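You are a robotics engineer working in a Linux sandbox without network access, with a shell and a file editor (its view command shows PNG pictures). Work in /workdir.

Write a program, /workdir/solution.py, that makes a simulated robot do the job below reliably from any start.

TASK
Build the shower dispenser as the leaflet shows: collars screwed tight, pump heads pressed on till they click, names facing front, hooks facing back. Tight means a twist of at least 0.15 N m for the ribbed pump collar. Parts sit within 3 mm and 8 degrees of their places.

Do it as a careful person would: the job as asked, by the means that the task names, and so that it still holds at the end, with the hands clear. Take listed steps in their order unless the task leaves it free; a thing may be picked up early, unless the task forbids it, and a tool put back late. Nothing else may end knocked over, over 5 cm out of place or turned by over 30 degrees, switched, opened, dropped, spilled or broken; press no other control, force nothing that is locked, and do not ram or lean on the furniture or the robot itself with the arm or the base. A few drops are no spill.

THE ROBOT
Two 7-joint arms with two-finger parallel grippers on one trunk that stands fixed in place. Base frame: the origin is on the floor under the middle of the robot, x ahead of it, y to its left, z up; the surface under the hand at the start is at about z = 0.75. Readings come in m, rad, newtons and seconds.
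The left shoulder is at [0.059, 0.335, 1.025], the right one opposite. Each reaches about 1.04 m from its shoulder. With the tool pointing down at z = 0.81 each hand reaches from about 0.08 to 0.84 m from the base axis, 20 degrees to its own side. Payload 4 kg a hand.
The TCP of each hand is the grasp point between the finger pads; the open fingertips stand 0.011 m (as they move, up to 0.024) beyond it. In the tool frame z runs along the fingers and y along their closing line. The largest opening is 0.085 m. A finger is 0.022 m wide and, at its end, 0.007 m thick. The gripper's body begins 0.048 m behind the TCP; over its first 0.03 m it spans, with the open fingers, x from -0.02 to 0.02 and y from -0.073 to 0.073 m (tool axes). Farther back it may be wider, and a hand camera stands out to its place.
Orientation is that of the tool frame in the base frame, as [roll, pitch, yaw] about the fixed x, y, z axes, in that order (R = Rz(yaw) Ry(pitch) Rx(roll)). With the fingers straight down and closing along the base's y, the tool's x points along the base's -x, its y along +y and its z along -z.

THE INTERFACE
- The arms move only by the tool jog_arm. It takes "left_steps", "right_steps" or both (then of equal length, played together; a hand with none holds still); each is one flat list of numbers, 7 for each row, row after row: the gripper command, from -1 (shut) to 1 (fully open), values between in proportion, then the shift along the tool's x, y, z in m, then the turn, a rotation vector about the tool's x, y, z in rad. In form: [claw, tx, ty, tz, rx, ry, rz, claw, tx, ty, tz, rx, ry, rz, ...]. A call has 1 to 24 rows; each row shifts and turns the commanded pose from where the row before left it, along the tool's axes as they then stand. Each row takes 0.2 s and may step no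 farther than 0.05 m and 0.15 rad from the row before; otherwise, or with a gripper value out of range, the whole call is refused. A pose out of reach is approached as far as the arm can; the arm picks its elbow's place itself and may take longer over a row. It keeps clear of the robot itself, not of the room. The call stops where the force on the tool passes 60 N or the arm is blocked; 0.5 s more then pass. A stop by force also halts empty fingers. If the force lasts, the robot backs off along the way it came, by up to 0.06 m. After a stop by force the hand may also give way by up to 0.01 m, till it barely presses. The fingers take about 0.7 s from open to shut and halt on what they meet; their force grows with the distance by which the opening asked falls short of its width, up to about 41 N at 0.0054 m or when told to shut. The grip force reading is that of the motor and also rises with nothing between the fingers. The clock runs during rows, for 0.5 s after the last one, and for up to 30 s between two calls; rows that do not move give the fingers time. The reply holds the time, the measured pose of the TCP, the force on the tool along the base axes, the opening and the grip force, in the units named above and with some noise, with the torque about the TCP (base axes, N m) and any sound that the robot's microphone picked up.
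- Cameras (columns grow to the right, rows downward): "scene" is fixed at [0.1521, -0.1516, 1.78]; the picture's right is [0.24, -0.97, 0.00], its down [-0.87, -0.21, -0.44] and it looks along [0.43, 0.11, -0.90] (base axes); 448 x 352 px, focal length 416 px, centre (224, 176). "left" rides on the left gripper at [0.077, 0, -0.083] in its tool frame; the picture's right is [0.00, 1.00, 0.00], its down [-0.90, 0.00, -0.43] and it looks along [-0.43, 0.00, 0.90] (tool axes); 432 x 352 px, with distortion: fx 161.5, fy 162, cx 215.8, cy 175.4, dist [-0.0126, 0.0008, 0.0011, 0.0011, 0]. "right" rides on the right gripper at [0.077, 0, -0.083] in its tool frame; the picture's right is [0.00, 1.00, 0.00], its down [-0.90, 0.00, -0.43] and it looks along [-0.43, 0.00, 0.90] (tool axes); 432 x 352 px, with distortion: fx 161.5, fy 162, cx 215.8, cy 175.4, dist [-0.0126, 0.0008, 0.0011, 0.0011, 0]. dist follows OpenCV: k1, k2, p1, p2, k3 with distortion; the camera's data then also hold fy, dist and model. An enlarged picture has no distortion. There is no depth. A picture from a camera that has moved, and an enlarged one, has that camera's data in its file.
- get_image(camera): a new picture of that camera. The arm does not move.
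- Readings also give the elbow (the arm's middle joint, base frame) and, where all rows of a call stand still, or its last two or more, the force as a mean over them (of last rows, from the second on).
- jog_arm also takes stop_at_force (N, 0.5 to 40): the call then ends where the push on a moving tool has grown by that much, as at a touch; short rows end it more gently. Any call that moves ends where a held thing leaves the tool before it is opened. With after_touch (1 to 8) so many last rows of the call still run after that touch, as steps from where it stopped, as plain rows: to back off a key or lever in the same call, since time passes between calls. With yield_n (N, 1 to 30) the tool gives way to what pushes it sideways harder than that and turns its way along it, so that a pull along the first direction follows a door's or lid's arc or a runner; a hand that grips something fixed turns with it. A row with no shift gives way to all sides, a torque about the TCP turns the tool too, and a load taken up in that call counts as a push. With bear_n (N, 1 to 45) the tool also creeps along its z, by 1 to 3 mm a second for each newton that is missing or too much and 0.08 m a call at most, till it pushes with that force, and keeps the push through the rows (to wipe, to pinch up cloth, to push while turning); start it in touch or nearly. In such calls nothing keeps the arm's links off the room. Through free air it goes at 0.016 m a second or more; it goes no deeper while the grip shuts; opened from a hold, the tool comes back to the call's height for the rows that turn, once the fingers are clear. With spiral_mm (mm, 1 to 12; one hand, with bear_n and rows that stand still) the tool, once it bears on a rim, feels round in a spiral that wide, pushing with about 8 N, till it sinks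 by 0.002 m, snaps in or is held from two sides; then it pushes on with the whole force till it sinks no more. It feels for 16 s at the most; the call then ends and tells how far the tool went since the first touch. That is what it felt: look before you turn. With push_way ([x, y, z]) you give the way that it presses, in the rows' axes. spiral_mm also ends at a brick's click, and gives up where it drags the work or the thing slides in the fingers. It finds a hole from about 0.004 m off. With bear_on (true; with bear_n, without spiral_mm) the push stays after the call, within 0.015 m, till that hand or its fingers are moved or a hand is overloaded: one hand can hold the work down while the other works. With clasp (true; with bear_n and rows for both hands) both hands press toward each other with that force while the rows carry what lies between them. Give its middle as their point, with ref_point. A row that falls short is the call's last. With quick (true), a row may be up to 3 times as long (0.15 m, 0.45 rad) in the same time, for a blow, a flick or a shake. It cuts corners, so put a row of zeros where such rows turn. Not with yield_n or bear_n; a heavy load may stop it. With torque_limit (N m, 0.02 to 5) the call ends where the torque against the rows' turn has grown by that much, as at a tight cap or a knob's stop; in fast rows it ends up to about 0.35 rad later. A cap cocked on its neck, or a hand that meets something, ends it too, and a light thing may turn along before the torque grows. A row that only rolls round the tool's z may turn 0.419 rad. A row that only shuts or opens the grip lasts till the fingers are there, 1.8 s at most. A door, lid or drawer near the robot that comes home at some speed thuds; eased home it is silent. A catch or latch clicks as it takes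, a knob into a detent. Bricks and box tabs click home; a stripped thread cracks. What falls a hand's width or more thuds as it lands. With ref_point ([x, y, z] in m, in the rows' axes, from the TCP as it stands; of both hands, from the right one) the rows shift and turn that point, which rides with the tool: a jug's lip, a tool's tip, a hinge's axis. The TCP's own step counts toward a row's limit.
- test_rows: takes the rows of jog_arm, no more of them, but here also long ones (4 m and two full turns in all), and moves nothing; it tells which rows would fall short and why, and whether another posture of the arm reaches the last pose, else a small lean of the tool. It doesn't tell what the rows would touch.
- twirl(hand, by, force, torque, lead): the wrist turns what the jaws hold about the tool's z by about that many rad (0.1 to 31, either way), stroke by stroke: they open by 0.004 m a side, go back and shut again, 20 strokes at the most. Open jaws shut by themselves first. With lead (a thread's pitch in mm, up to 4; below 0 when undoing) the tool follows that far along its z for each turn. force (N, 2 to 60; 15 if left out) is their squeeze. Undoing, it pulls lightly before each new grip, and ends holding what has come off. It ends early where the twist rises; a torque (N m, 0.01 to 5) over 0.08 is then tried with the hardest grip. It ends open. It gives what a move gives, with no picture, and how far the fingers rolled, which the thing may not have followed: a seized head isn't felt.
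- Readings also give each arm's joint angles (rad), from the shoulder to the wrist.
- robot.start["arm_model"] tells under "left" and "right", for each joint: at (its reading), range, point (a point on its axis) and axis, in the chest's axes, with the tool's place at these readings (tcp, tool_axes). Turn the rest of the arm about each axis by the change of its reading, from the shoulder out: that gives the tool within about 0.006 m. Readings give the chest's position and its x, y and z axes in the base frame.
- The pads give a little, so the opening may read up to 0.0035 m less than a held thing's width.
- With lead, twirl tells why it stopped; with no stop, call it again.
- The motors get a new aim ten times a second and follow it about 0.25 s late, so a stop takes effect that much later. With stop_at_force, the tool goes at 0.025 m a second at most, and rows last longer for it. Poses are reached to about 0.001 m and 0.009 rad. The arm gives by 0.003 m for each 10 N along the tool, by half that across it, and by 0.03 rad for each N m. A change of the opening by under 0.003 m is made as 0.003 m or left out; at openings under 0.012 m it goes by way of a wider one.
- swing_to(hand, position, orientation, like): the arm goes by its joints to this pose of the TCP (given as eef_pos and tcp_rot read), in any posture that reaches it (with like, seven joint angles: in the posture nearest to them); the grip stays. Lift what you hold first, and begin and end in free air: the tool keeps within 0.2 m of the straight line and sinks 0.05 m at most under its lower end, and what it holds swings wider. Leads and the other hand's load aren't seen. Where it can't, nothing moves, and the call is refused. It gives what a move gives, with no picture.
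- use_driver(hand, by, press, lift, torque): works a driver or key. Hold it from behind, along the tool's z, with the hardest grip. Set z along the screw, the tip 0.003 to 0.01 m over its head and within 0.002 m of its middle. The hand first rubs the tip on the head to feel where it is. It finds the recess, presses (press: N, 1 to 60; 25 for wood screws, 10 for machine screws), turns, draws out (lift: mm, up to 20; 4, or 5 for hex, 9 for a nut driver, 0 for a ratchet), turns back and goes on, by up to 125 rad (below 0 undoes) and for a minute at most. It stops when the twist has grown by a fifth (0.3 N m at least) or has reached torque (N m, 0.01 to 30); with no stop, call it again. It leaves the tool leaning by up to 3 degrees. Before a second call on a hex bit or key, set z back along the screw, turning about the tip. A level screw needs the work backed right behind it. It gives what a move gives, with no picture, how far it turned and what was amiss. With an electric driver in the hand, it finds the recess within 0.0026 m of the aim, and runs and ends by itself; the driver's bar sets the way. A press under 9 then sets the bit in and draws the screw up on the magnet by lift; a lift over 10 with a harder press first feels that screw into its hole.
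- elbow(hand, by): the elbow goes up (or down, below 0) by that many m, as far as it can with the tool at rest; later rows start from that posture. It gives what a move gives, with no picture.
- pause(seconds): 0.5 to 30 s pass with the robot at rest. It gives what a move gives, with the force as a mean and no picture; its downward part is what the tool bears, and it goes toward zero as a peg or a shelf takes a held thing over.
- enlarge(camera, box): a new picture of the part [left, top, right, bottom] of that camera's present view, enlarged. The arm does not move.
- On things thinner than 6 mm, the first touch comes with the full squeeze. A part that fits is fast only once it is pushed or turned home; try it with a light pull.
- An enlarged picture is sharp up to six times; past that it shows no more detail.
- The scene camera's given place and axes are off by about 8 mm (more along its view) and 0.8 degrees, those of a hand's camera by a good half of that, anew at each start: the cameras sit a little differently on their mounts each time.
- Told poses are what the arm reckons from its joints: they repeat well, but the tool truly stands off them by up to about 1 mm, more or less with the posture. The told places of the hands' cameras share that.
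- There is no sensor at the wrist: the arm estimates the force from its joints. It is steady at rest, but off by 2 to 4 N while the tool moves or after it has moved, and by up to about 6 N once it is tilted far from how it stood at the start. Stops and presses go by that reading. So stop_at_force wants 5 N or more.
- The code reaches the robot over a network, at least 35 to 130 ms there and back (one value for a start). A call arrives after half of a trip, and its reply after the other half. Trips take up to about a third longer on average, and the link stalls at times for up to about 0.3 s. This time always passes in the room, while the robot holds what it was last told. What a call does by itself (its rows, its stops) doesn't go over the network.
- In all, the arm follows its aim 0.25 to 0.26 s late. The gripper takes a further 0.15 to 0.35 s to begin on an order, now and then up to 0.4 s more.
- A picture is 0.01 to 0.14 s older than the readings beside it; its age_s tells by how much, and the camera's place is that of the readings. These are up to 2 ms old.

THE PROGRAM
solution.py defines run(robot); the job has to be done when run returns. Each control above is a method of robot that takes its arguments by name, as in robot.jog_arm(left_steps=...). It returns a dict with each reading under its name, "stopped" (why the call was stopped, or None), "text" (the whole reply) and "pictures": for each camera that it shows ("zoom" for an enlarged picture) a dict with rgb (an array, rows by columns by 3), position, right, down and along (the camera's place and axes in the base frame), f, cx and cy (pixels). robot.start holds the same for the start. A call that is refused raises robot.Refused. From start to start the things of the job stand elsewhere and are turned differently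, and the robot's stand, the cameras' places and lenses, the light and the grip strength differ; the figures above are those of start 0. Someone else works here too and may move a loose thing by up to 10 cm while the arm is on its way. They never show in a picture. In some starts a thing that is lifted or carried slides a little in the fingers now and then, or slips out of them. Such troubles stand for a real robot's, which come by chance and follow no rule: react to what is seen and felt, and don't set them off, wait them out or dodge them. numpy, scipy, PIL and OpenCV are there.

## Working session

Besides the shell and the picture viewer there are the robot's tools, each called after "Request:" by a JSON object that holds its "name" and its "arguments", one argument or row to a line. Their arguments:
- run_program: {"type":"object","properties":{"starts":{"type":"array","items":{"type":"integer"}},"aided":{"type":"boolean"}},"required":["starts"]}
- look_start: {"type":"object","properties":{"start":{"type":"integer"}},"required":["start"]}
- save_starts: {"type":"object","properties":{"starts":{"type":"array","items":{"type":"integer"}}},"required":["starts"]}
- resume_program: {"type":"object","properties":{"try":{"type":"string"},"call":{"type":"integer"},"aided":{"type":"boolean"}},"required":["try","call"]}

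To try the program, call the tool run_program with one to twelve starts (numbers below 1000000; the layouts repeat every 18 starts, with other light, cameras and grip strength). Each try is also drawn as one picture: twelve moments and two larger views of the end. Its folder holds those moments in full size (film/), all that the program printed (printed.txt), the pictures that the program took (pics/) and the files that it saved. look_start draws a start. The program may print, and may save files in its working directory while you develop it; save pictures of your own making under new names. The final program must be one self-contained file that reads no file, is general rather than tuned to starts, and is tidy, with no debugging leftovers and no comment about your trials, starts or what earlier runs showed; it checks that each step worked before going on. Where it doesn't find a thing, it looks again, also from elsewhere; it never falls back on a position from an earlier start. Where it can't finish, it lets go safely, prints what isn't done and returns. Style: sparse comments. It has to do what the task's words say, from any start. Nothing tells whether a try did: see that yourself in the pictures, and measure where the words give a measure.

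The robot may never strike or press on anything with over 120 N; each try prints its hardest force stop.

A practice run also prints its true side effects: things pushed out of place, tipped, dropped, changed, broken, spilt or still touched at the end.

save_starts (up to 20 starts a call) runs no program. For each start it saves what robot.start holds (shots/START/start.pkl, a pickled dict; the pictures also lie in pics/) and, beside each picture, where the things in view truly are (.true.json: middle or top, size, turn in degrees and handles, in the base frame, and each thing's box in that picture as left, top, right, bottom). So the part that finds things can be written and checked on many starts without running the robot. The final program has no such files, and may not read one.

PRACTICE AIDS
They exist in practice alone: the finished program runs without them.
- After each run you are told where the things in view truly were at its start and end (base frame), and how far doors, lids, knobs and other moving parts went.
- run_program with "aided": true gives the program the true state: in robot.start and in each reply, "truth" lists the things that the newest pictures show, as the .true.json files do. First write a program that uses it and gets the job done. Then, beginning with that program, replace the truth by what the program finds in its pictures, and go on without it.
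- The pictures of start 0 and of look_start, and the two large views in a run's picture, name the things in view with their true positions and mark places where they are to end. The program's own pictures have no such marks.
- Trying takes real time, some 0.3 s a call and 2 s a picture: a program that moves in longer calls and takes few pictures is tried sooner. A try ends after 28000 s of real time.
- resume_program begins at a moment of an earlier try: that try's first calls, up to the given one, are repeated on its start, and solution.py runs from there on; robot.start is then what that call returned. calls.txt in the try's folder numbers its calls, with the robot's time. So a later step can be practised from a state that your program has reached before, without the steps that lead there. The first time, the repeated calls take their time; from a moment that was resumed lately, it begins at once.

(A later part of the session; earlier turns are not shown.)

```bash
cd /workdir && ls -la src dev runs && wc -l src/*.py
```

```text
dev:
total 84
drwxr-xr-x 2 agent agent 4096 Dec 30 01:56 .
drwxr-xr-x 9 agent agent 4096 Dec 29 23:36 ..
-rw-r--r-- 1 agent agent 2989 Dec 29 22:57 base.py
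-rw-r--r-- 1 agent agent 3606 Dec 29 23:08 base2.py
-rw-r--r-- 1 agent agent 3778 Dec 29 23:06 basefit.py
-rw-r--r-- 1 agent agent 1139 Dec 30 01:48 bench.py
-rw-r--r-- 1 agent agent  281 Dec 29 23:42 build.py
-rw-r--r-- 1 agent agent 4286 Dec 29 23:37 dims.py
-rw-r--r-- 1 agent agent 1042 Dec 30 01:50 inhand.py
-rw-r--r-- 1 agent agent 2329 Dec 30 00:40 lib.py
-rwxr-xr-x 1 agent agent  278 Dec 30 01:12 log.sh
-rw-r--r-- 1 agent agent  721 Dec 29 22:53 mont.py
-rw-r--r-- 1 agent agent 1941 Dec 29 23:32 ortho.py
-rw-r--r-- 1 agent agent 2266 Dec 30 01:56 plan_test.py
-rw-r--r-- 1 agent agent 1011 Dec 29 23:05 rect.py
-rw-r--r-- 1 agent agent  315 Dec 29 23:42 show.py
-rw-r--r-- 1 agent agent  885 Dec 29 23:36 t1.py
-rw-r--r-- 1 agent agent 4575 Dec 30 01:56 tail.py
-rw-r--r-- 1 agent agent 1245 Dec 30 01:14 x1.py

runs:
total 68
drwxr-xr-x 17 agent agent 4096 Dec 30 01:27 .
drwxr-xr-x  9 agent agent 4096 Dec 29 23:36 ..
drwxr-xr-x  3 agent agent 4096 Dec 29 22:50 002_start1
drwxr-xr-x  4 agent agent 4096 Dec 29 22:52 003_start0
drwxr-xr-x  4 agent agent 4096 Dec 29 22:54 004_start1
drwxr-xr-x  4 agent agent 4096 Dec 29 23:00 005_start1
drwxr-xr-x  4 agent agent 4096 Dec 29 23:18 006_start1
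drwxr-xr-x  4 agent agent 4096 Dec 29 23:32 007_start1
drwxr-xr-x  4 agent agent 4096 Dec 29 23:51 008_start1
drwxr-xr-x  4 agent agent 4096 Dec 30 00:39 009_start19
drwxr-xr-x  4 agent agent 4096 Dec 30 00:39 009_start23
drwxr-xr-x  4 agent agent 4096 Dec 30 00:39 009_start25
drwxr-xr-x  4 agent agent 4096 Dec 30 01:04 010_start19
drwxr-xr-x  4 agent agent 4096 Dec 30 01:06 010_start23
drwxr-xr-x  4 agent agent 4096 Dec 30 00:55 010_start25
drwxr-xr-x  3 agent agent 4096 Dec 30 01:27 011_start19
drwxr-xr-x  4 agent agent 4096 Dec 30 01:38 012_start19

src:
total 76
drwxr-xr-x 2 agent agent  4096 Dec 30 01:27 .
drwxr-xr-x 9 agent agent  4096 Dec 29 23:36 ..
-rw-r--r-- 1 agent agent  5845 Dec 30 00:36 a_geometry.py
-rw-r--r-- 1 agent agent  6021 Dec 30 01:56 b_parts.py
-rw-r--r-- 1 agent agent 15955 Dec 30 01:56 c_vision.py
-rw-r--r-- 1 agent agent  6676 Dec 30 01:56 d_hand.py
-rw-r--r-- 1 agent agent 25245 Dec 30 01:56 e_job.py
  155 src/a_geometry.py
  109 src/b_parts.py
  281 src/c_vision.py
  143 src/d_hand.py
  474 src/e_job.py
 1162 total
```

```bash
cd /workdir && cat src/a_geometry.py src/b_parts.py
```

```text
"""Builds the shower dispenser. Things are found by fitting their edges to hand-camera pictures."""
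import itertools

import cv2
import numpy as np
from scipy.optimize import least_squares
from scipy.spatial.transform import Rotation

MM = 0.001
DEG = np.pi / 180
X, Y, Z = np.eye(3)
DOWN = np.diag([-1.0, 1.0, -1.0])


class Trouble(Exception):
    """The job can't go on."""


class Lost(Trouble):
    """A part isn't where it should be; it may be looked for again."""


def turn(vector):
    return cv2.Rodrigues(np.asarray(vector, float))[0]


def turn_vector(matrix):
    return Rotation.from_matrix(matrix).as_rotvec()


def frame(place=(0, 0, 0), axes=np.eye(3)):
    pose = np.eye(4)
    pose[:3, :3], pose[:3, 3] = axes, place
    return pose


def shifted(pose, by):
    return frame(pose[:3, 3] + by, pose[:3, :3])


def inverse(pose):
    return frame(-pose[:3, :3].T @ pose[:3, 3], pose[:3, :3].T)


def apply(pose, points):
    return np.asarray(points, float) @ pose[:3, :3].T + pose[:3, 3]


def unit(v):
    return v / np.maximum(np.linalg.norm(v, axis=-1, keepdims=True), 1e-12)


def wrap(angle, period=2 * np.pi):
    return (angle + period / 2) % period - period / 2


def angle_between(a, b):
    return np.arccos(np.clip(unit(a) @ unit(b), -1, 1))


def swing(a, b):
    """The shortest turn that takes direction a to direction b."""
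    return turn(unit(np.cross(a, b)) * angle_between(a, b))


def heading(axes):
    return np.arctan2(axes[1, 0], axes[0, 0])


def downward(place, yaw=0.0):
    return frame(place, turn(Z * yaw) @ DOWN)


class Shape:
    """Convex solids and the edges they show, given in mm.

    boxes: (x0, x1, y0, y1, z0, z1); cones: (r0, z0, r1, z1); rings: (r, z); frames: (x0, x1, y0, y1, z);
    lines: pairs of points; fillers: boxes that hide things but show no edges of their own.
    """

    def __init__(self, boxes=(), cones=(), rings=(), frames=(), lines=(), fillers=(), spacing=2.0):
        self.spacing = spacing
        self.cones = np.reshape(cones, (-1, 4)) * MM
        lines = list(lines)
        for x0, x1, y0, y1, z0, z1 in boxes:
            frames = [*frames, (x0, x1, y0, y1, z0), (x0, x1, y0, y1, z1)]
            lines += [((x, y, z0), (x, y, z1)) for x in (x0, x1) for y in (y0, y1)]
        for x0, x1, y0, y1, z in frames:
            lines += [((x, y0, z), (x, y1, z)) for x in (x0, x1)] + [((x0, y, z), (x1, y, z)) for y in (y0, y1)]
        edges = [self.along(np.multiply(a, MM), np.multiply(b, MM)) for a, b in lines]
        for r, z in rings:
            a = np.linspace(0, 2 * np.pi, 4 * max(3, round(1.6 * r / spacing)), endpoint=False)
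            edges.append(np.c_[r * MM * np.cos(a), r * MM * np.sin(a), z * MM + 0 * a, -np.sin(a), np.cos(a), 0 * a])
        self.edges = np.vstack(edges) if edges else np.zeros((0, 6))

        self.solids = []
        for box in np.reshape([*boxes, *fillers], (-1, 6)) * MM:
            self.solids.append((np.vstack([-np.eye(3), np.eye(3)]), np.r_[-box[::2], box[1::2]]))
        a = np.linspace(0, 2 * np.pi, 16, endpoint=False)
        for r0, z0, r1, z1 in self.cones:
            sides = unit(np.c_[np.cos(a), np.sin(a), 0 * a + (r0 - r1) / (z1 - z0)])
            reach = 0.98 * r0 * np.hypot(*sides[0, :2]) + sides[:, 2] * z0
            self.solids.append((np.vstack([sides, -Z, Z]), np.r_[reach, -z0, z1]))

        self.cloud = np.vstack([self.edges[:, :3]] + [self.outline(d)[:, :3] for d in (X, Y)])
        if len(self.cloud):
            self.middle = (self.cloud.min(0) + self.cloud.max(0)) / 2
            self.radius = np.linalg.norm(self.cloud - self.middle, axis=1).max()

    def along(self, a, b):
        length = np.linalg.norm(b - a)
        n = max(1, round(length / (self.spacing * MM)))
        return np.c_[a + np.outer((np.arange(n) + 0.5) / n, b - a), np.tile((b - a) / length, (n, 1))]

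    def outline(self, eye):
        edges = [np.zeros((0, 6))]
        distance, bearing = np.hypot(*eye[:2]) + 1e-9, np.arctan2(eye[1], eye[0])
        for r0, z0, r1, z1 in self.cones:
            cosine = (r0 + (r1 - r0) * (eye[2] - z0) / (z1 - z0)) / distance
            if abs(cosine) < 1:
                for a in bearing + np.arccos(cosine) * np.array([-1, 1]):
                    out = np.array([np.cos(a), np.sin(a), 0])
                    edges.append(self.along(r0 * out + z0 * Z, r1 * out + z1 * Z))
        return np.vstack(edges)

    def hides(self, points, eye, margin=-0.15 * MM):
        hidden = np.zeros(len(points), bool)
        for normals, offsets in self.solids:
            room = offsets + margin - points @ normals.T
            rate = (eye - points) @ normals.T
            at = room / np.where(abs(rate) < 1e-12, 1e-12, rate)
            enter = np.where(rate <= -1e-12, at, 0).max(1).clip(0)
            hidden |= enter < np.where(rate > -1e-12, at, 1).min(1).clip(None, 1)
        return hidden

    def gap(self, points):
        """About how far each point is outside the shape."""
        return np.min([(points @ normals.T - offsets).max(1) for normals, offsets in self.solids], axis=0)

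    def seen_from(self, eye):
        edges = np.vstack([self.edges, self.outline(eye)])
        return edges[~self.hides(edges[:, :3], eye)]


def finger_reach(opening):
    return np.interp(opening / MM, [0, 15, 30, 50, 70, 85], [24, 24.5, 23.6, 21, 16.1, 11]) * MM


def gripper_boxes(opening):
    inner, tip = opening / MM / 2, finger_reach(opening) / MM
    half = [(-11, 11, inner, inner + 7, tip - 38, tip), (-8, 8, inner + 7, inner + 14, tip - 38, tip - 7),
            (-14, 14, inner + 2, inner + 24, tip - 52, tip - 36),
            (-20, 20, inner + 4, max(inner + 31, 58), -80, tip - 48)]
    mirrored = [(x0, x1, -y1, -y0, z0, z1) for x0, x1, y0, y1, z0, z1 in half]
    return half + mirrored + [(-20, 20, -40, 40, -78, -48), (-40, 40, -40, 40, -160, -78)]


# The base has its origin in the middle of its top, with x to the back; every part has its origin at its foot.
PITCH = 68
BASE = Shape(
    fillers=[(-30, 30, -128, 128, -34, 0), (-54, -30, -102, 102, -34, -14)],
    frames=[(-30, 30, -128, 128, 0)]
    + [(-23.8, 23.8, y - 23.8, y + 23.8, 0) for y in (-PITCH, 0, PITCH)]
    + [(-49.6, -44.4, y - 20.6, y + 20.6, -14) for y in (-PITCH, 0, PITCH)]
    + [(13.5, 18.5, y - 7.5, y + 7.5, 0) for y in (-113, 113)],
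    lines=[((-54, -102, -14), (-54, 102, -14))] + [((-54, y, -14), (-32, y, -14)) for y in (-102, 102)],
    spacing=4)
PLATE = Shape(boxes=[(-2, 2, -20, 20, 0, 36)])
BOTTLE = Shape(
    fillers=[(-22.2, 22.2, -22.2, 22.2, 2, 61), (-18, 18, -18, 18, 61, 67)],
    cones=[(12.2, 73, 12.2, 85)], rings=[(11.4, 85.9), (8.8, 85.9)],
    lines=[((x, y, 3), (x, y, 60)) for x in (-22.4, 22.4) for y in (-22.4, 22.4)]
    + [line for s in (-22.9, 22.9) for z in (1.5, 64)
       for line in (((s, -20, z), (s, 20, z)), ((-20, s, z), (20, s, z)))],
    spacing=2.5)
SEAL = Shape(cones=[(8, 0, 8, 7.2), (11.85, 7.2, 11.85, 10)],
             rings=[(11.85, 10), (6.15, 10), (11.85, 7.2), (7.2, 0)], spacing=1.2)
PUMP = Shape(
    cones=[(2.6, 0, 2.6, 39), (2.6, 39, 5.7, 45), (5.7, 45, 5.7, 72), (12, 72, 12, 74), (7, 74, 7, 90),
           (3.5, 90, 3.5, 104)],
    rings=[(2.3, 0), (12, 72), (12, 74), (6.8, 90), (2.7, 104.2)], spacing=1.5)
COLLAR = Shape(cones=[(16.1, 0, 16.1, 17.5)], rings=[(16.3, 0), (16, 17.5), (7.55, 17.5)], spacing=1.5)
HEAD = Shape(cones=[(10.3, 0, 10.3, 10.5), (10.3, 10.5, 12.4, 15), (12.4, 15, 12.4, 19)],
             boxes=[(-37.2, -12, -4.05, 4.05, 11.7, 17.6)], rings=[(10.3, 0), (12.4, 19), (12.4, 15)], spacing=1.5)
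HOOK = Shape(
    fillers=[(-2, 2, -7, 7, 0, 108), (-2, 26, -7, 7, 105, 108), (23, 26, -7, 7, 84, 108)],
    frames=[(-2, 26, -7, 7, 108), (-2, 2, -7, 7, 0), (23, 26, -7, 7, 84)],
    lines=[line for y in (-7, 7) for line in (
        ((-2, y, 0), (-2, y, 108)), ((2, y, 0), (2, y, 105)), ((2, y, 105), (23, y, 105)),
        ((23, y, 84), (23, y, 105)), ((26, y, 84), (26, y, 108)))])

PADS = Shape(lines=[((11, y, -13.2), (11, y, 12)) for y in (-5.8, 5.8)] + [((11, -5, -13.2), (11, 5, -13.2))], spacing=1)
SHEET = Shape(fillers=[(0, 8, -218, 218, 0, 305)])
SHEET_IN_BASE = frame([0.186, 0, -0.044], turn(Y * 24 * DEG))

COLOURS = {"orange": (5, 45, 0.5), "green": (85, 165, 0.3), "blue": (190, 245, 0.35)}  # hues, least saturation
BASE_HEIGHT = 34 * MM
MAT_THICKNESS = 10 * MM


class Rest:
    """A way for a part to stand or lie: its attitude, its origin's height over the mat, the holder it stands in."""

    def __init__(self, height, axes=np.eye(3), period=2 * np.pi, play=0.15, holder=None):
        self.height, self.axes, self.period, self.play = height * MM, axes, period, play * DEG
        self.hidden = holder[2] * MM if holder else -0.05
        self.holder = holder and Shape(fillers=[(-holder[0], holder[0], -holder[1], holder[1], 0, holder[2])])


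class Kind:
    """In mm: width between the pads, tips the fingertips' height on the part, seat its place in the base,
    entry how far it goes in, inside how near its seat it is past every rim, hidden how much is then out of sight."""

    def __init__(self, name, shape, width, tips, period, seat, entry, inside, hidden, rests, grip_x=0, twists=None,
                 slants=()):
        self.name, self.shape, self.period, self.rests = name, shape, period, rests
        self.width, self.tips, self.grip_x = width * MM, tips * MM, grip_x * MM
        self.seat, self.entry, self.inside, self.hidden = np.multiply(seat, MM), entry * MM, inside * MM, hidden * MM
        twists = np.arange(0, WHOLE, period or 15 * DEG) if twists is None else np.multiply(twists, DEG)
        from_top = [self.grip_x, 0, self.tips + finger_reach(self.width)]
        self.grasps = {0: [downward(from_top, twist) for twist in twists]}
        for slant, x, z in slants:
            self.grasps[slant] = [frame(axes=turn(Z * twist)) @ frame([x * MM, 0, z * MM], turn(Y * slant * DEG))
                                  @ downward((0, 0, 0), flip) for twist in twists for flip in (0, HALF)]


QUARTER, HALF, WHOLE = np.pi / 2, np.pi, 2 * np.pi
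LYING = turn(Y * QUARTER)
PLATES = Kind("name plate", PLATE, 40, 21, HALF, (-47, 0, -28), 14, 7, 15,
              [Rest(2, period=HALF, play=1, holder=(7, 25, 17))])
BOTTLES = Kind("bottle", BOTTLE, 46, 40, QUARTER, (0, 0, -26), 26, 13, 27,
               [Rest(0, period=QUARTER, play=1), Rest(-10, period=QUARTER, play=1),
                Rest(23, LYING, play=2), Rest(13, LYING, play=2)]
               + [Rest(-3, turn(Y * 15 * DEG) @ turn(Z * a * DEG), play=8) for a in (0, 22, 45, 68)],
               slants=[(40, 5, 42), (90, 5, 34)])
SEALS = Kind("neck seal", SEAL, 23.7, 3.3, 0, (0, 0, 53), 7, 5.2, 7, [Rest(10, period=0, holder=(7, 7, 10))])
PUMPS = Kind("pump", PUMP, 14, 74.9, 0, (0, 0, -9), 72, 40, 71, [Rest(2, period=0, play=0.5, holder=(7, 7, 73))])
COLLARS = Kind("collar", COLLAR, 31.2, 3, 0, (0, 0, 50), 45, 14, -1, [Rest(0, period=0)])
HEADS = Kind("pump head", HEAD, 24.7, 4, WHOLE, (0, 0, 86), 9, 6.5, -1, [Rest(0)],
             twists=(-30, -15, 0, 15, 30, 150, 165, 180, 195, 210))
HOOKS = Kind("hook", HOOK, 14, 96, WHOLE, (16, 0, -26), 26, 13, 27,
             [Rest(1, turn(Y * 3 * DEG), play=1.5, holder=(7, 12, 22))], grip_x=3, twists=(0, 180))
STACK = (BOTTLES, SEALS, PUMPS, COLLARS, HEADS)


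class Part:
    def __init__(self, kind, pose, rest, quality, colour=None):
        self.kind, self.pose, self.rest, self.quality, self.colour = kind, pose, rest, quality, colour
        self.column = self.in_base = None

    def __str__(self):
        return f"{self.colour} {self.kind.name}" if self.colour else self.kind.name

    @property
    def seated(self):
        return self.in_base is not None

    @property
    def middle(self):
        return apply(self.pose, self.kind.shape.middle)

    @property
    def cloud(self):
        return apply(self.pose, self.kind.shape.cloud)
```

```bash
cd /workdir && cat src/c_vision.py src/d_hand.py
```

```text
class View:
    """An undistorted picture. mount is the camera's error (shift, turn), shared with its hand."""

    def __init__(self, picture, mount, tool, opening):
        self.rgb = picture["rgb"]
        self.smooth = cv2.GaussianBlur(self.rgb.astype(np.float32), (0, 0), 0.9)
        self.f, self.centre = picture["f"], np.array([picture["cx"], picture["cy"]]) - 0.5
        u, _, v = np.linalg.svd(np.c_[picture["right"], picture["down"], picture["along"]])
        self.told = frame(picture["position"], u @ v)
        self.mount, self.tool = mount, tool
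        self.fingers = Shape(fillers=gripper_boxes(opening))
        gx, gy = (cv2.Sobel(self.smooth, cv2.CV_32F, *d) / 8 for d in ((1, 0), (0, 1)))
        doubled = np.dstack([(gx * gx - gy * gy).mean(2), 2 * (gx * gy).mean(2)])
        power = np.linalg.norm(doubled, axis=2, keepdims=True)
        self.faint = max(1.5, 2.5 * np.sqrt(np.percentile(power, 40)))
        self.directions = doubled / (power + self.faint ** 2)
        self.fields = {}
        self.busy = cv2.blur(np.linalg.norm(self.directions, axis=2), (9, 9))
        greys = self.smooth[np.ptp(self.smooth, axis=2) < 0.25 * self.smooth.max(2)]
        cast = unit(np.median(greys, axis=0) + 1) * 3 ** 0.5 if len(greys) > 2000 else 1
        self.hue, self.saturation, self.value = cv2.split(
            cv2.cvtColor(np.float32(self.smooth / cast / 255), cv2.COLOR_RGB2HSV))
        self.tinted = {colour: self.tint(colour, COLOURS[colour][2]) for colour in COLOURS}

    def tint(self, colour, saturation):
        low, high, _ = COLOURS[colour]
        return np.float32((self.hue > low) & (self.hue < high) & (self.saturation > saturation) & (self.value > 0.08))

    def edge_field(self, reach):
        """For eight ways that an edge may run: how clearly one passes within so many pixels."""
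        if reach not in self.fields:
            angles = np.arange(8) * np.pi / 4
            field = np.float32([self.directions @ (np.cos(a), np.sin(a)) for a in angles]).clip(0) ** 2
            disc = cv2.getStructuringElement(cv2.MORPH_ELLIPSE, (2 * reach + 1,) * 2)
            field = np.array([cv2.dilate(layer, disc) for layer in field])
            field -= 0.6 * np.array([cv2.blur(layer, (4 * reach + 7,) * 2) for layer in field])
            field[:, [0, -1]] = field[:, :, [0, -1]] = np.nan
            self.fields[reach] = field
        return self.fields[reach]

    @property
    def camera(self):
        return self.told @ frame(self.mount[:3], turn(self.mount[3:]))

    def project(self, points):
        local = apply(inverse(self.camera), points)
        return local[..., :2] / np.maximum(local[..., 2:], 1e-3) * self.f + self.centre

    def on_level(self, pixels, height):
        camera = self.camera
        rays = np.c_[(np.reshape(pixels, (-1, 2)) - self.centre) / self.f, np.ones(np.size(pixels) // 2)]
        rays = rays @ camera[:3, :3].T
        return camera[:3, 3] + rays * ((height - camera[2, 3]) / np.minimum(rays[:, 2], -1e-3))[:, None]

    def shows(self, points, margin=0.3 * MM):
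        pixels = self.project(points)
        inside = ((pixels > 2) & (pixels < np.array(self.rgb.shape[1::-1]) - 3)).all(-1)
        to_tool = inverse(self.tool)
        return inside & ~self.fingers.hides(apply(to_tool, points), apply(to_tool, self.camera[:3, 3]), margin)

    def pixel_size(self, point):
        return max(apply(inverse(self.camera), point)[2], 0.02) / self.f

    def read(self, image, points):
        return sample(image, self.project(points)[None])[0]

    def edges_of(self, shape, pose, floor=-np.inf, others=(), anywhere=False):
        """The shape's edge points in sight (in its own frame) and the picture's normals there."""
        eye = self.camera[:3, 3]
        edges = shape.seen_from(apply(inverse(pose), eye))
        points = apply(pose, edges[:, :3])
        keep = points[:, 2] > floor
        if not anywhere:
            keep &= self.shows(points)
        for other, at in others:
            keep &= ~other.hides(apply(inverse(at), points), apply(inverse(at), eye), -0.5 * MM)
        tangents = self.project(points + MM * edges[:, 3:] @ pose[:3, :3].T) - self.project(points)
        keep &= np.linalg.norm(tangents, axis=1) > 0.15 * MM / self.pixel_size(pose[:3, 3])
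        return edges[keep, :3], unit(tangents[keep, ::-1] * [1, -1])

    def nearest_edges(self, pixels, normals, reach):
        """How far along each normal the likeliest edge lies, and how clear it is (0 to 1)."""
        steps = np.arange(-np.ceil(reach) - 1, np.ceil(reach) + 1.1, 0.5)
        line = pixels[:, None] + steps[:, None] * normals[:, None]
        aside = 1.5 * (normals[:, ::-1] * [1, -1])[:, None]
        left, middle, right = (sample(self.smooth, line + k * aside) for k in (-1, 0, 1))
        mean = (left + middle + right) / 3
        across = np.sqrt(((mean[:, 2:] - mean[:, :-2]) ** 2).mean(2))
        lengthwise = np.sqrt(((right - left)[:, 1:-1] ** 2).mean(2)) / 3
        a, b, c = across[:, :-2], across[:, 1:-1], across[:, 2:]
        clear = b ** 2 / (b ** 2 + self.faint ** 2 + (2.5 * lengthwise[:, 1:-1]) ** 2) * ((b >= a) & (b > c))
        steps = steps[2:-2]
        best = np.argmax(clear * b ** 0.3 * np.exp(-(steps / reach) ** 2), axis=1)
        a, b, c, clear = (v[np.arange(len(best)), best] for v in (a, b, c, clear))
        return steps[best] + 0.25 * np.clip((a - c) / np.minimum(a - 2 * b + c, -1e-6), -2, 2), clear


def sample(image, pixels):
    pixels = np.clip(pixels, -10, 2000).astype(np.float32)
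    return cv2.remap(image, pixels[..., 0], pixels[..., 1], cv2.INTER_LINEAR, borderMode=cv2.BORDER_REPLICATE)


def both_ways(normals):
    """Weights for the edges that run mainly one way and for those across them: one long line is no match."""
    return (normals @ np.linalg.eigh(normals.T @ normals)[1]) ** 2


def balanced(total, count):
    count = count + 1e-9
    return np.prod((total.clip(0) / count) ** (0.2 + 0.6 * count / count.sum(-1, keepdims=True)), axis=-1)


def support(shape, pose, views, floor=-np.inf, others=()):
    """The share of the shape's edges that the pictures bear out; less if little of it is in sight."""
    total, count, possible = np.zeros(2), np.zeros(2), 0
    for view in views:
        points, normals = view.edges_of(shape, pose, floor, others)
        possible = max(possible, len(view.edges_of(shape, pose, floor, anywhere=True)[0]))
        if len(points):
            slack = max(0.9, 0.4 * MM / view.pixel_size(pose[:3, 3]))
            offsets, clear = view.nearest_edges(view.project(apply(pose, points)), normals, 1.5 * slack)
            weights = both_ways(normals)
            total += (clear * np.exp(-0.5 * (offsets / slack) ** 2)) @ weights
            count += weights.sum(0)
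    return float(balanced(total, count) * min(1, count.sum() / (0.45 * possible + 1)))


def fit(shape, pose, views, spread, axes=np.eye(3), reach=2.5 * MM, floor=-np.inf, others=(), mount_spread=None,
        pivot=None):
    """Moves the pose onto the pictures' edges. spread: how far it may be off along and about the given axes.

    With mount_spread the camera's mount is corrected as well.
    """
    pivot = apply(pose, shape.middle) if pivot is None else pivot
    spread = np.r_[spread, [] if mount_spread is None else mount_spread] + 1e-7
    start, state, first_mount = pose, np.zeros(len(spread)), views[0].mount.copy()
    for window in np.r_[np.geomspace(reach, 0.6 * MM, 7), 0.5 * MM, 0.5 * MM]:
        rows, errors = [np.diag(1 / spread)], [-state / spread]
        for view in views:
            points, normals = view.edges_of(shape, pose, floor, others)
            if len(points) < 5:
                continue
            points, camera, size = apply(pose, points), view.camera, view.pixel_size(pivot)
            span = max(1.5, window / size)
            offsets, clear = view.nearest_edges(view.project(points), normals, span)
            local = apply(inverse(camera), points)
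            slope = np.c_[normals, -(normals * local[:, :2]).sum(1) / local[:, 2]] * view.f / local[:, 2:]
            world = slope @ camera[:3, :3].T
            columns = [world @ axes, np.cross(points - pivot - axes @ state[:3], world) @ axes]
            if mount_spread is not None:
                columns += [-slope, -np.cross(local, slope)]
            weight = np.sqrt(clear / (1 + (2.5 * offsets / span) ** 2)) / max(0.7, 0.6 * span)
            rows.append(np.hstack(columns) * weight[:, None])
            errors.append(offsets * weight)
        state += np.linalg.lstsq(np.vstack(rows) * spread, np.concatenate(errors), rcond=None)[0] * spread
        pose = frame(pivot + axes @ state[:3], turn(axes @ state[3:6])) @ shifted(start, -pivot)
        if mount_spread is not None:
            views[0].mount[:] = first_mount + state[6:]
    return pose


def match(shape, poses, shifts, views, slack, floor=-np.inf, others=(), points_used=70):
    """Rough scores for every pose moved by every shift, from how the pictures' edges run."""
    total, count = np.zeros((2, len(poses), len(shifts), 2))
    for view in views:
        centre = apply(poses[0], shape.middle)
        if not view.shows(centre + shifts, -3 * MM).any():
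            continue
        field = view.edge_field(int(np.clip(round(slack / view.pixel_size(centre) - 0.3), 0, 6)))
        to_camera = inverse(view.camera)
        moves = (shifts @ to_camera[:3, :3].T).astype(np.float32)
        for i, pose in enumerate(poses):
            points, normals = view.edges_of(shape, pose, floor, others, anywhere=True)
            if len(points) < 5:
                continue
            chosen = np.linspace(0, len(points) - 1, min(points_used, len(points))).astype(int)
            ways = np.round(np.arctan2(normals[chosen, 1], normals[chosen, 0]) * 8 / np.pi).astype(int) % 8
            local = apply(to_camera @ pose, points[chosen]).astype(np.float32) + moves[:, None]
            columns, rows = (np.clip(local[..., k] / local[..., 2] * view.f + (view.centre[k] + 0.5), 0,
                                     field.shape[2 - k] - 1).astype(np.int32) for k in (0, 1))
            seen, weights = field[ways, rows, columns], both_ways(normals[chosen]) / len(chosen)
            total[i] += np.nan_to_num(seen) @ weights
            count[i] += np.isfinite(seen) @ weights
    return balanced(total, count) * (1 - 0.6 * np.exp(-count.sum(2)))


def colour_share(shape, pose, colour, views, floor=-np.inf):
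    points = apply(pose, shape.middle + 0.7 * (shape.cloud - shape.middle))
    points = points[points[:, 2] > floor + 2 * MM]
    seen = [view.read(view.tinted[colour], points)[view.shows(points)] for view in views]
    seen = np.concatenate(seen)
    return seen.mean() if len(seen) > 5 else 0.0


def candidates(shape, rest, level, views, low, high, colour=None, grid=2.5 * MM, yaws=None, tile=0.09):
    """(score, pose) of the best match in each patch where the shape's middle may lie between low and high."""
    if yaws is None:
        spread = np.linalg.norm(((shape.cloud - shape.middle) @ rest.axes.T)[:, :2], axis=1).max()
        yaws = np.linspace(0, rest.period, max(1, round(rest.period * spread / (1.7 * grid))), endpoint=False)
    in_sight = shape.cloud[(shape.cloud @ rest.axes.T)[:, 2] + rest.height > rest.hidden]
    middle = (in_sight.min(0) + in_sight.max(0)) / 2
    height = level + rest.height + (rest.axes @ middle)[2]
    steps = np.arange(-tile / 2, tile / 2, grid)
    all_shifts = np.array([(a, b, 0) for a in steps for b in steps])
    found = []
    for x, y in itertools.product(*(np.arange(a, b, tile) + tile / 2 for a, b in zip(low, high))):
        places = all_shifts + (x, y, height)
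        likely, sighted = np.zeros(len(places)), np.zeros(len(places))
        for view in views:
            size = max(3, int(2 * shape.radius / view.pixel_size(places[0])))
            hint = view.tinted[colour] if colour else cv2.dilate(view.busy, np.ones((size // 2 + 1,) * 2))
            sighted += view.shows(places)
            likely += view.shows(places) * view.read(hint, places)
        shifts = all_shifts[(likely > (0.6 if colour else 0.3) * sighted) & (places[:, :2] <= high).all(1)]
        if not len(shifts):
            continue
        turns = [turn(Z * yaw) @ rest.axes for yaw in yaws]
        poses = [frame((x, y, height) - axes @ middle, axes) for axes in turns]
        scores = match(shape, poses, shifts, views, grid / 2, level + rest.hidden)
        for _ in range(3):
            i, k = np.unravel_index(scores.argmax(), scores.shape)
            if scores[i, k] > 0.08:
                found.append((scores[i, k], shifted(poses[i], shifts[k])))
            scores[:, np.linalg.norm(shifts - shifts[k], axis=1) < 4 * grid] = 0
    return sorted(found, key=lambda c: -c[0])


def refined(kind, rest, level, pose, views, colour=None, reach=3 * MM, others=()):
    """The part fitted near the pose, as it rests."""
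    floor = level + rest.hidden
    spread = [4 * MM, 4 * MM, 0.3 * MM + 0.03 * rest.play, rest.play, rest.play, 0.15 if rest.period else 0]
    others = [(shape, at) for shape, at in others if shape.gap(apply(inverse(at), pose[None, :3, 3])) < 0.15]
    pose = fit(kind.shape, pose, views, spread, reach=reach, floor=floor, others=others)
    quality = support(kind.shape, pose, views, floor, others)
    cloud = apply(pose, kind.shape.cloud)
    cloud = cloud[cloud[:, 2] > floor + 3 * MM]
    if any((shape.gap(apply(inverse(at), cloud)) < MM).mean() > 0.1 for shape, at in others):
        quality = 0
    if colour:
        quality *= min(1, colour_share(kind.shape, pose, colour, views, floor) / 0.7)
    return Part(kind, pose, rest, quality, colour)


def spot(kind, level, views, low, high, colour=None, others=(), rests=None, tries=20):
    """Possible parts of a kind in the pictures, the best first and no two in one place."""
    grid = 3.5 * MM if kind is BOTTLES else 2.5 * MM
    guesses = [(score, rest, pose) for rest in rests or kind.rests
               for score, pose in candidates(kind.shape, rest, level, views, low, high, colour, grid)[:tries]]
    guesses.sort(key=lambda g: -g[0])
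    parts = [refined(kind, rest, level, pose, views, colour, 1.3 * grid, others) for _, rest, pose in guesses[:tries]]
    distinct = []
    for part in sorted(parts, key=lambda p: -p.quality):
        if all(np.linalg.norm(part.middle - other.middle) > kind.shape.radius for other in distinct):
            distinct.append(part)
    return distinct


def held_pose(kind, hold, view):
    """The held part's pose in the tool frame, and its quality. It may have slid or swung between the pads."""
    shape, axes = kind.shape, view.tool[:3, :3]
    start, pivot = view.tool @ hold, apply(view.tool, (finger_reach(kind.width) - 6 * MM) * Z)
    swinging = 0.02 if kind is HOOKS else 0.002

    def best_of(guesses, spread):
        poses = [fit(shape, pose, [view], spread, axes, 1.2 * MM, pivot=pivot) for pose in guesses]
        return max(((support(shape, pose, [view]), pose) for pose in poses), key=lambda entry: entry[0])

    quality, pose = best_of([start], [0.08 * MM, 0.3 * MM, 0.08 * MM, 0.001, swinging, 0.002])
    shifts = np.outer(np.arange(-3, 14), -MM * Z)
    poses = [frame(pivot, turn(axes[:, 1] * a)) @ shifted(start, -pivot) for a in np.arange(-16, 17, 1) * DEG]
    scores = match(shape, poses, shifts, [view], 0.4 * MM, points_used=150)
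    straight = [shifted(start, shifts[k]) for k in np.argsort(-scores[16])[:3]]
    swung = [shifted(poses[i], shifts[k]) for i, k in zip(*np.unravel_index(np.argsort(-scores, None)[:3], scores.shape))]
    for guesses, spread, margin in ((straight, [0.08 * MM, 0.3 * MM, MM, 0.001, swinging, 0.002], 0.08),
                                    (swung, [0.3 * MM, 0.3 * MM, MM, 0.001, 0.02, 0.002], 0.15)):
        other = best_of(guesses, spread)
        if other[0] > quality + margin:
            quality, pose = other
    return inverse(view.tool) @ pose, quality


class Link:
    """The robot and its newest readings."""

    def __init__(self, robot):
        self.robot, self.readings, self.heard = robot, robot.start, ""

    def do(self, control, **arguments):
        self.readings = getattr(self.robot, control)(**arguments)
        self.heard += str(self.readings.get("heard", ""))
        return self.readings


class Hand:
    CAMERA = frame([0.077, 0, -0.083], np.array([[0, -0.903, -0.430], [1, 0, 0], [0, -0.430, 0.903]]))

    def __init__(self, link, name):
        self.link, self.name, self.side = link, name, 1 if name == "left" else -1
        self.centre, self.mount = np.eye(4), np.zeros(6)
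        self.aim, self.claw = self.pose, 1.0
        self.base = None

    def reading(self, key):
        return self.link.readings[f"{self.name}_{key}"]

    @property
    def pose(self):
        axes = Rotation.from_euler("xyz", self.reading("tcp_rot")).as_matrix()
        return frame(self.reading("eef_pos"), axes) @ self.centre

    @property
    def opening(self):
        return self.reading("opening")

    def attitude(self, pose):
        """The tool's lean from straight down, and its yaw counted within the wrist's range."""
        lean = swing(-Z, pose[:3, 2])
        return turn_vector(lean), self.side * 2.35 + wrap(heading(lean.T @ pose[:3, :3] @ DOWN) - self.side * 2.35)

    def least_yaw(self, place):
        """How far the hand must be turned outward at a place for its last joint to stay in range."""
        return np.arctan2(self.side * place[1] - 0.335, place[0] - 0.059) - 0.24

    def suits(self, pose):
        """Whether the wrist can take up the pose."""
        lean, yaw = self.attitude(pose)
        least, spare = self.least_yaw(pose[:3, 3]), 0.6 * max(0, np.linalg.norm(lean) - 0.2)
        outward = unit((pose[:3, 3] - [0.059, 0.335 * self.side, 0]) * [1, 1, 0])
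        return (least + spare < self.side * yaw < min(least, 0) + 5.3 - spare
                and np.linalg.norm(lean) < 58 * DEG and pose[:3, 2] @ outward > -0.35)

    def easy(self, place):
        return downward(place, self.side * max(0, self.least_yaw(place) + 0.3))

    def send(self, poses, **options):
        """Plays the poses as rows. True if the arm was stopped on the way."""
        for first in range(0, len(poses), 24):
            batch, rows, start = poses[first:first + 24], [], self.aim
            for pose in batch:
                step = self.centre @ inverse(self.aim) @ pose @ inverse(self.centre)
                rows += [self.claw, *step[:3, 3], *turn_vector(step[:3, :3])]
                self.aim = pose
            if self.link.do("jog_arm", **{f"{self.name}_steps": [float(v) for v in rows]}, **options)["stopped"]:
                way = unit(self.aim[:3, 3] - start[:3, 3])
                on_line = shifted(start, way * (way @ (self.pose[:3, 3] - start[:3, 3])))
                self.aim = on_line if self.near(on_line) else self.pose
                return True
        return False

    def near(self, pose, slack=1.0):
        off = inverse(self.pose) @ pose
        return (np.linalg.norm(off[:3, 3]) < 1.8 * MM * slack
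                and np.linalg.norm(turn_vector(off[:3, :3])) < 0.016 * slack)

    def path(self, targets, step):
        poses, start = [], self.aim
        lean, yaw = self.attitude(start)
        wrist = self.side * (2.5 - self.reading("joint angles")[6])
        yaw = wrist + wrap(yaw - wrist)
        for target in targets:
            new_lean, new_yaw = self.attitude(target)
            way = target[:3, 3] - start[:3, 3]
            angle = np.linalg.norm(new_lean - lean) + abs(new_yaw - yaw)
            n = int(max(1, np.ceil(np.linalg.norm(way) / step), np.ceil(angle / 0.135)))
            for t in np.arange(1, n + 1) / n:
                axes = turn(lean + t * (new_lean - lean)) @ turn(Z * (yaw + t * (new_yaw - yaw))) @ DOWN
                poses.append(frame(start[:3, 3] + t * way, axes))
            start, lean, yaw = target, new_lean, new_yaw
        return poses

    def go(self, *targets, step=0.04):
        """Moves through free air to the last target and comes to rest there."""
        for _ in range(4):
            if self.send(self.path(targets, step) + [targets[-1]] * 2):
                raise Trouble(f"the {self.name} arm met something")
            if not self.near(self.aim):
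                self.send([self.aim] * 4)
            if self.near(self.aim):
                return
            self.aim, targets = self.pose, targets[-1:]
        if not self.near(targets[-1], 3):
            raise Trouble(f"the {self.name} arm can't reach its place")

    def trim(self, point, place, tolerance=0.3 * MM, ways=(1, 1, 0)):
        """Brings a point fixed to the tool over a place."""
        for _ in range(5):
            error = (place - apply(self.pose, point)) * ways
            if np.linalg.norm(error) < tolerance:
                return
            self.send([shifted(self.aim, 0.65 * error)] * 2)

    def feel(self, by, force=6, step=2 * MM):
        """Moves till a touch. True if there was one."""
        return self.send(self.path([shifted(self.aim, by)], step), stop_at_force=force)

    def grip(self, opening):
        self.claw = float(np.clip(opening / 0.0425 - 1, -1, 1))
        self.send([self.aim])

    def find_pads(self):
        """The shut pads may stand a little to one side of the told tool."""
        view = self.look(apply(self.pose, PADS.cloud))
        view.fingers = Shape()
        pose = fit(PADS, view.tool, [view], [0.5 * MM, 2 * MM, 0.5 * MM, 0, 0, 0], view.tool[:3, :3], 2 * MM)
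        if support(PADS, pose, [view]) > 0.4:
            aside = frame(Y * (inverse(view.tool) @ pose)[1, 3])
            self.centre, self.aim = self.centre @ aside, self.aim @ aside

    def look(self, points, border=8 * MM):
        """An enlarged picture that takes in the points."""
        points = np.reshape(points, (-1, 3))
        camera = self.pose @ self.CAMERA @ frame(self.mount[:3], turn(self.mount[3:]))
        local = apply(inverse(camera), points)
        depth = np.maximum(local[:, 2:], 0.02)
        size, f = np.array([432, 352]), 161.5
        low = np.clip(((local[:, :2] - border) / depth).min(0) * f + size / 2, 0, size)
        high = np.clip(((local[:, :2] + border) / depth).max(0) * f + size / 2, 0, size)
        half = size * np.clip(((high - low) / size).max(), 1 / 6, 0.9) / 2
        middle = np.clip((low + high) / 2, half, size - half)
        box = [int(round(v)) for v in (*(middle - half), *(middle + half))]
        picture = self.link.robot.enlarge(camera=self.name, box=box)["pictures"]["zoom"]
        return View(picture, self.mount, self.pose, self.opening)
```

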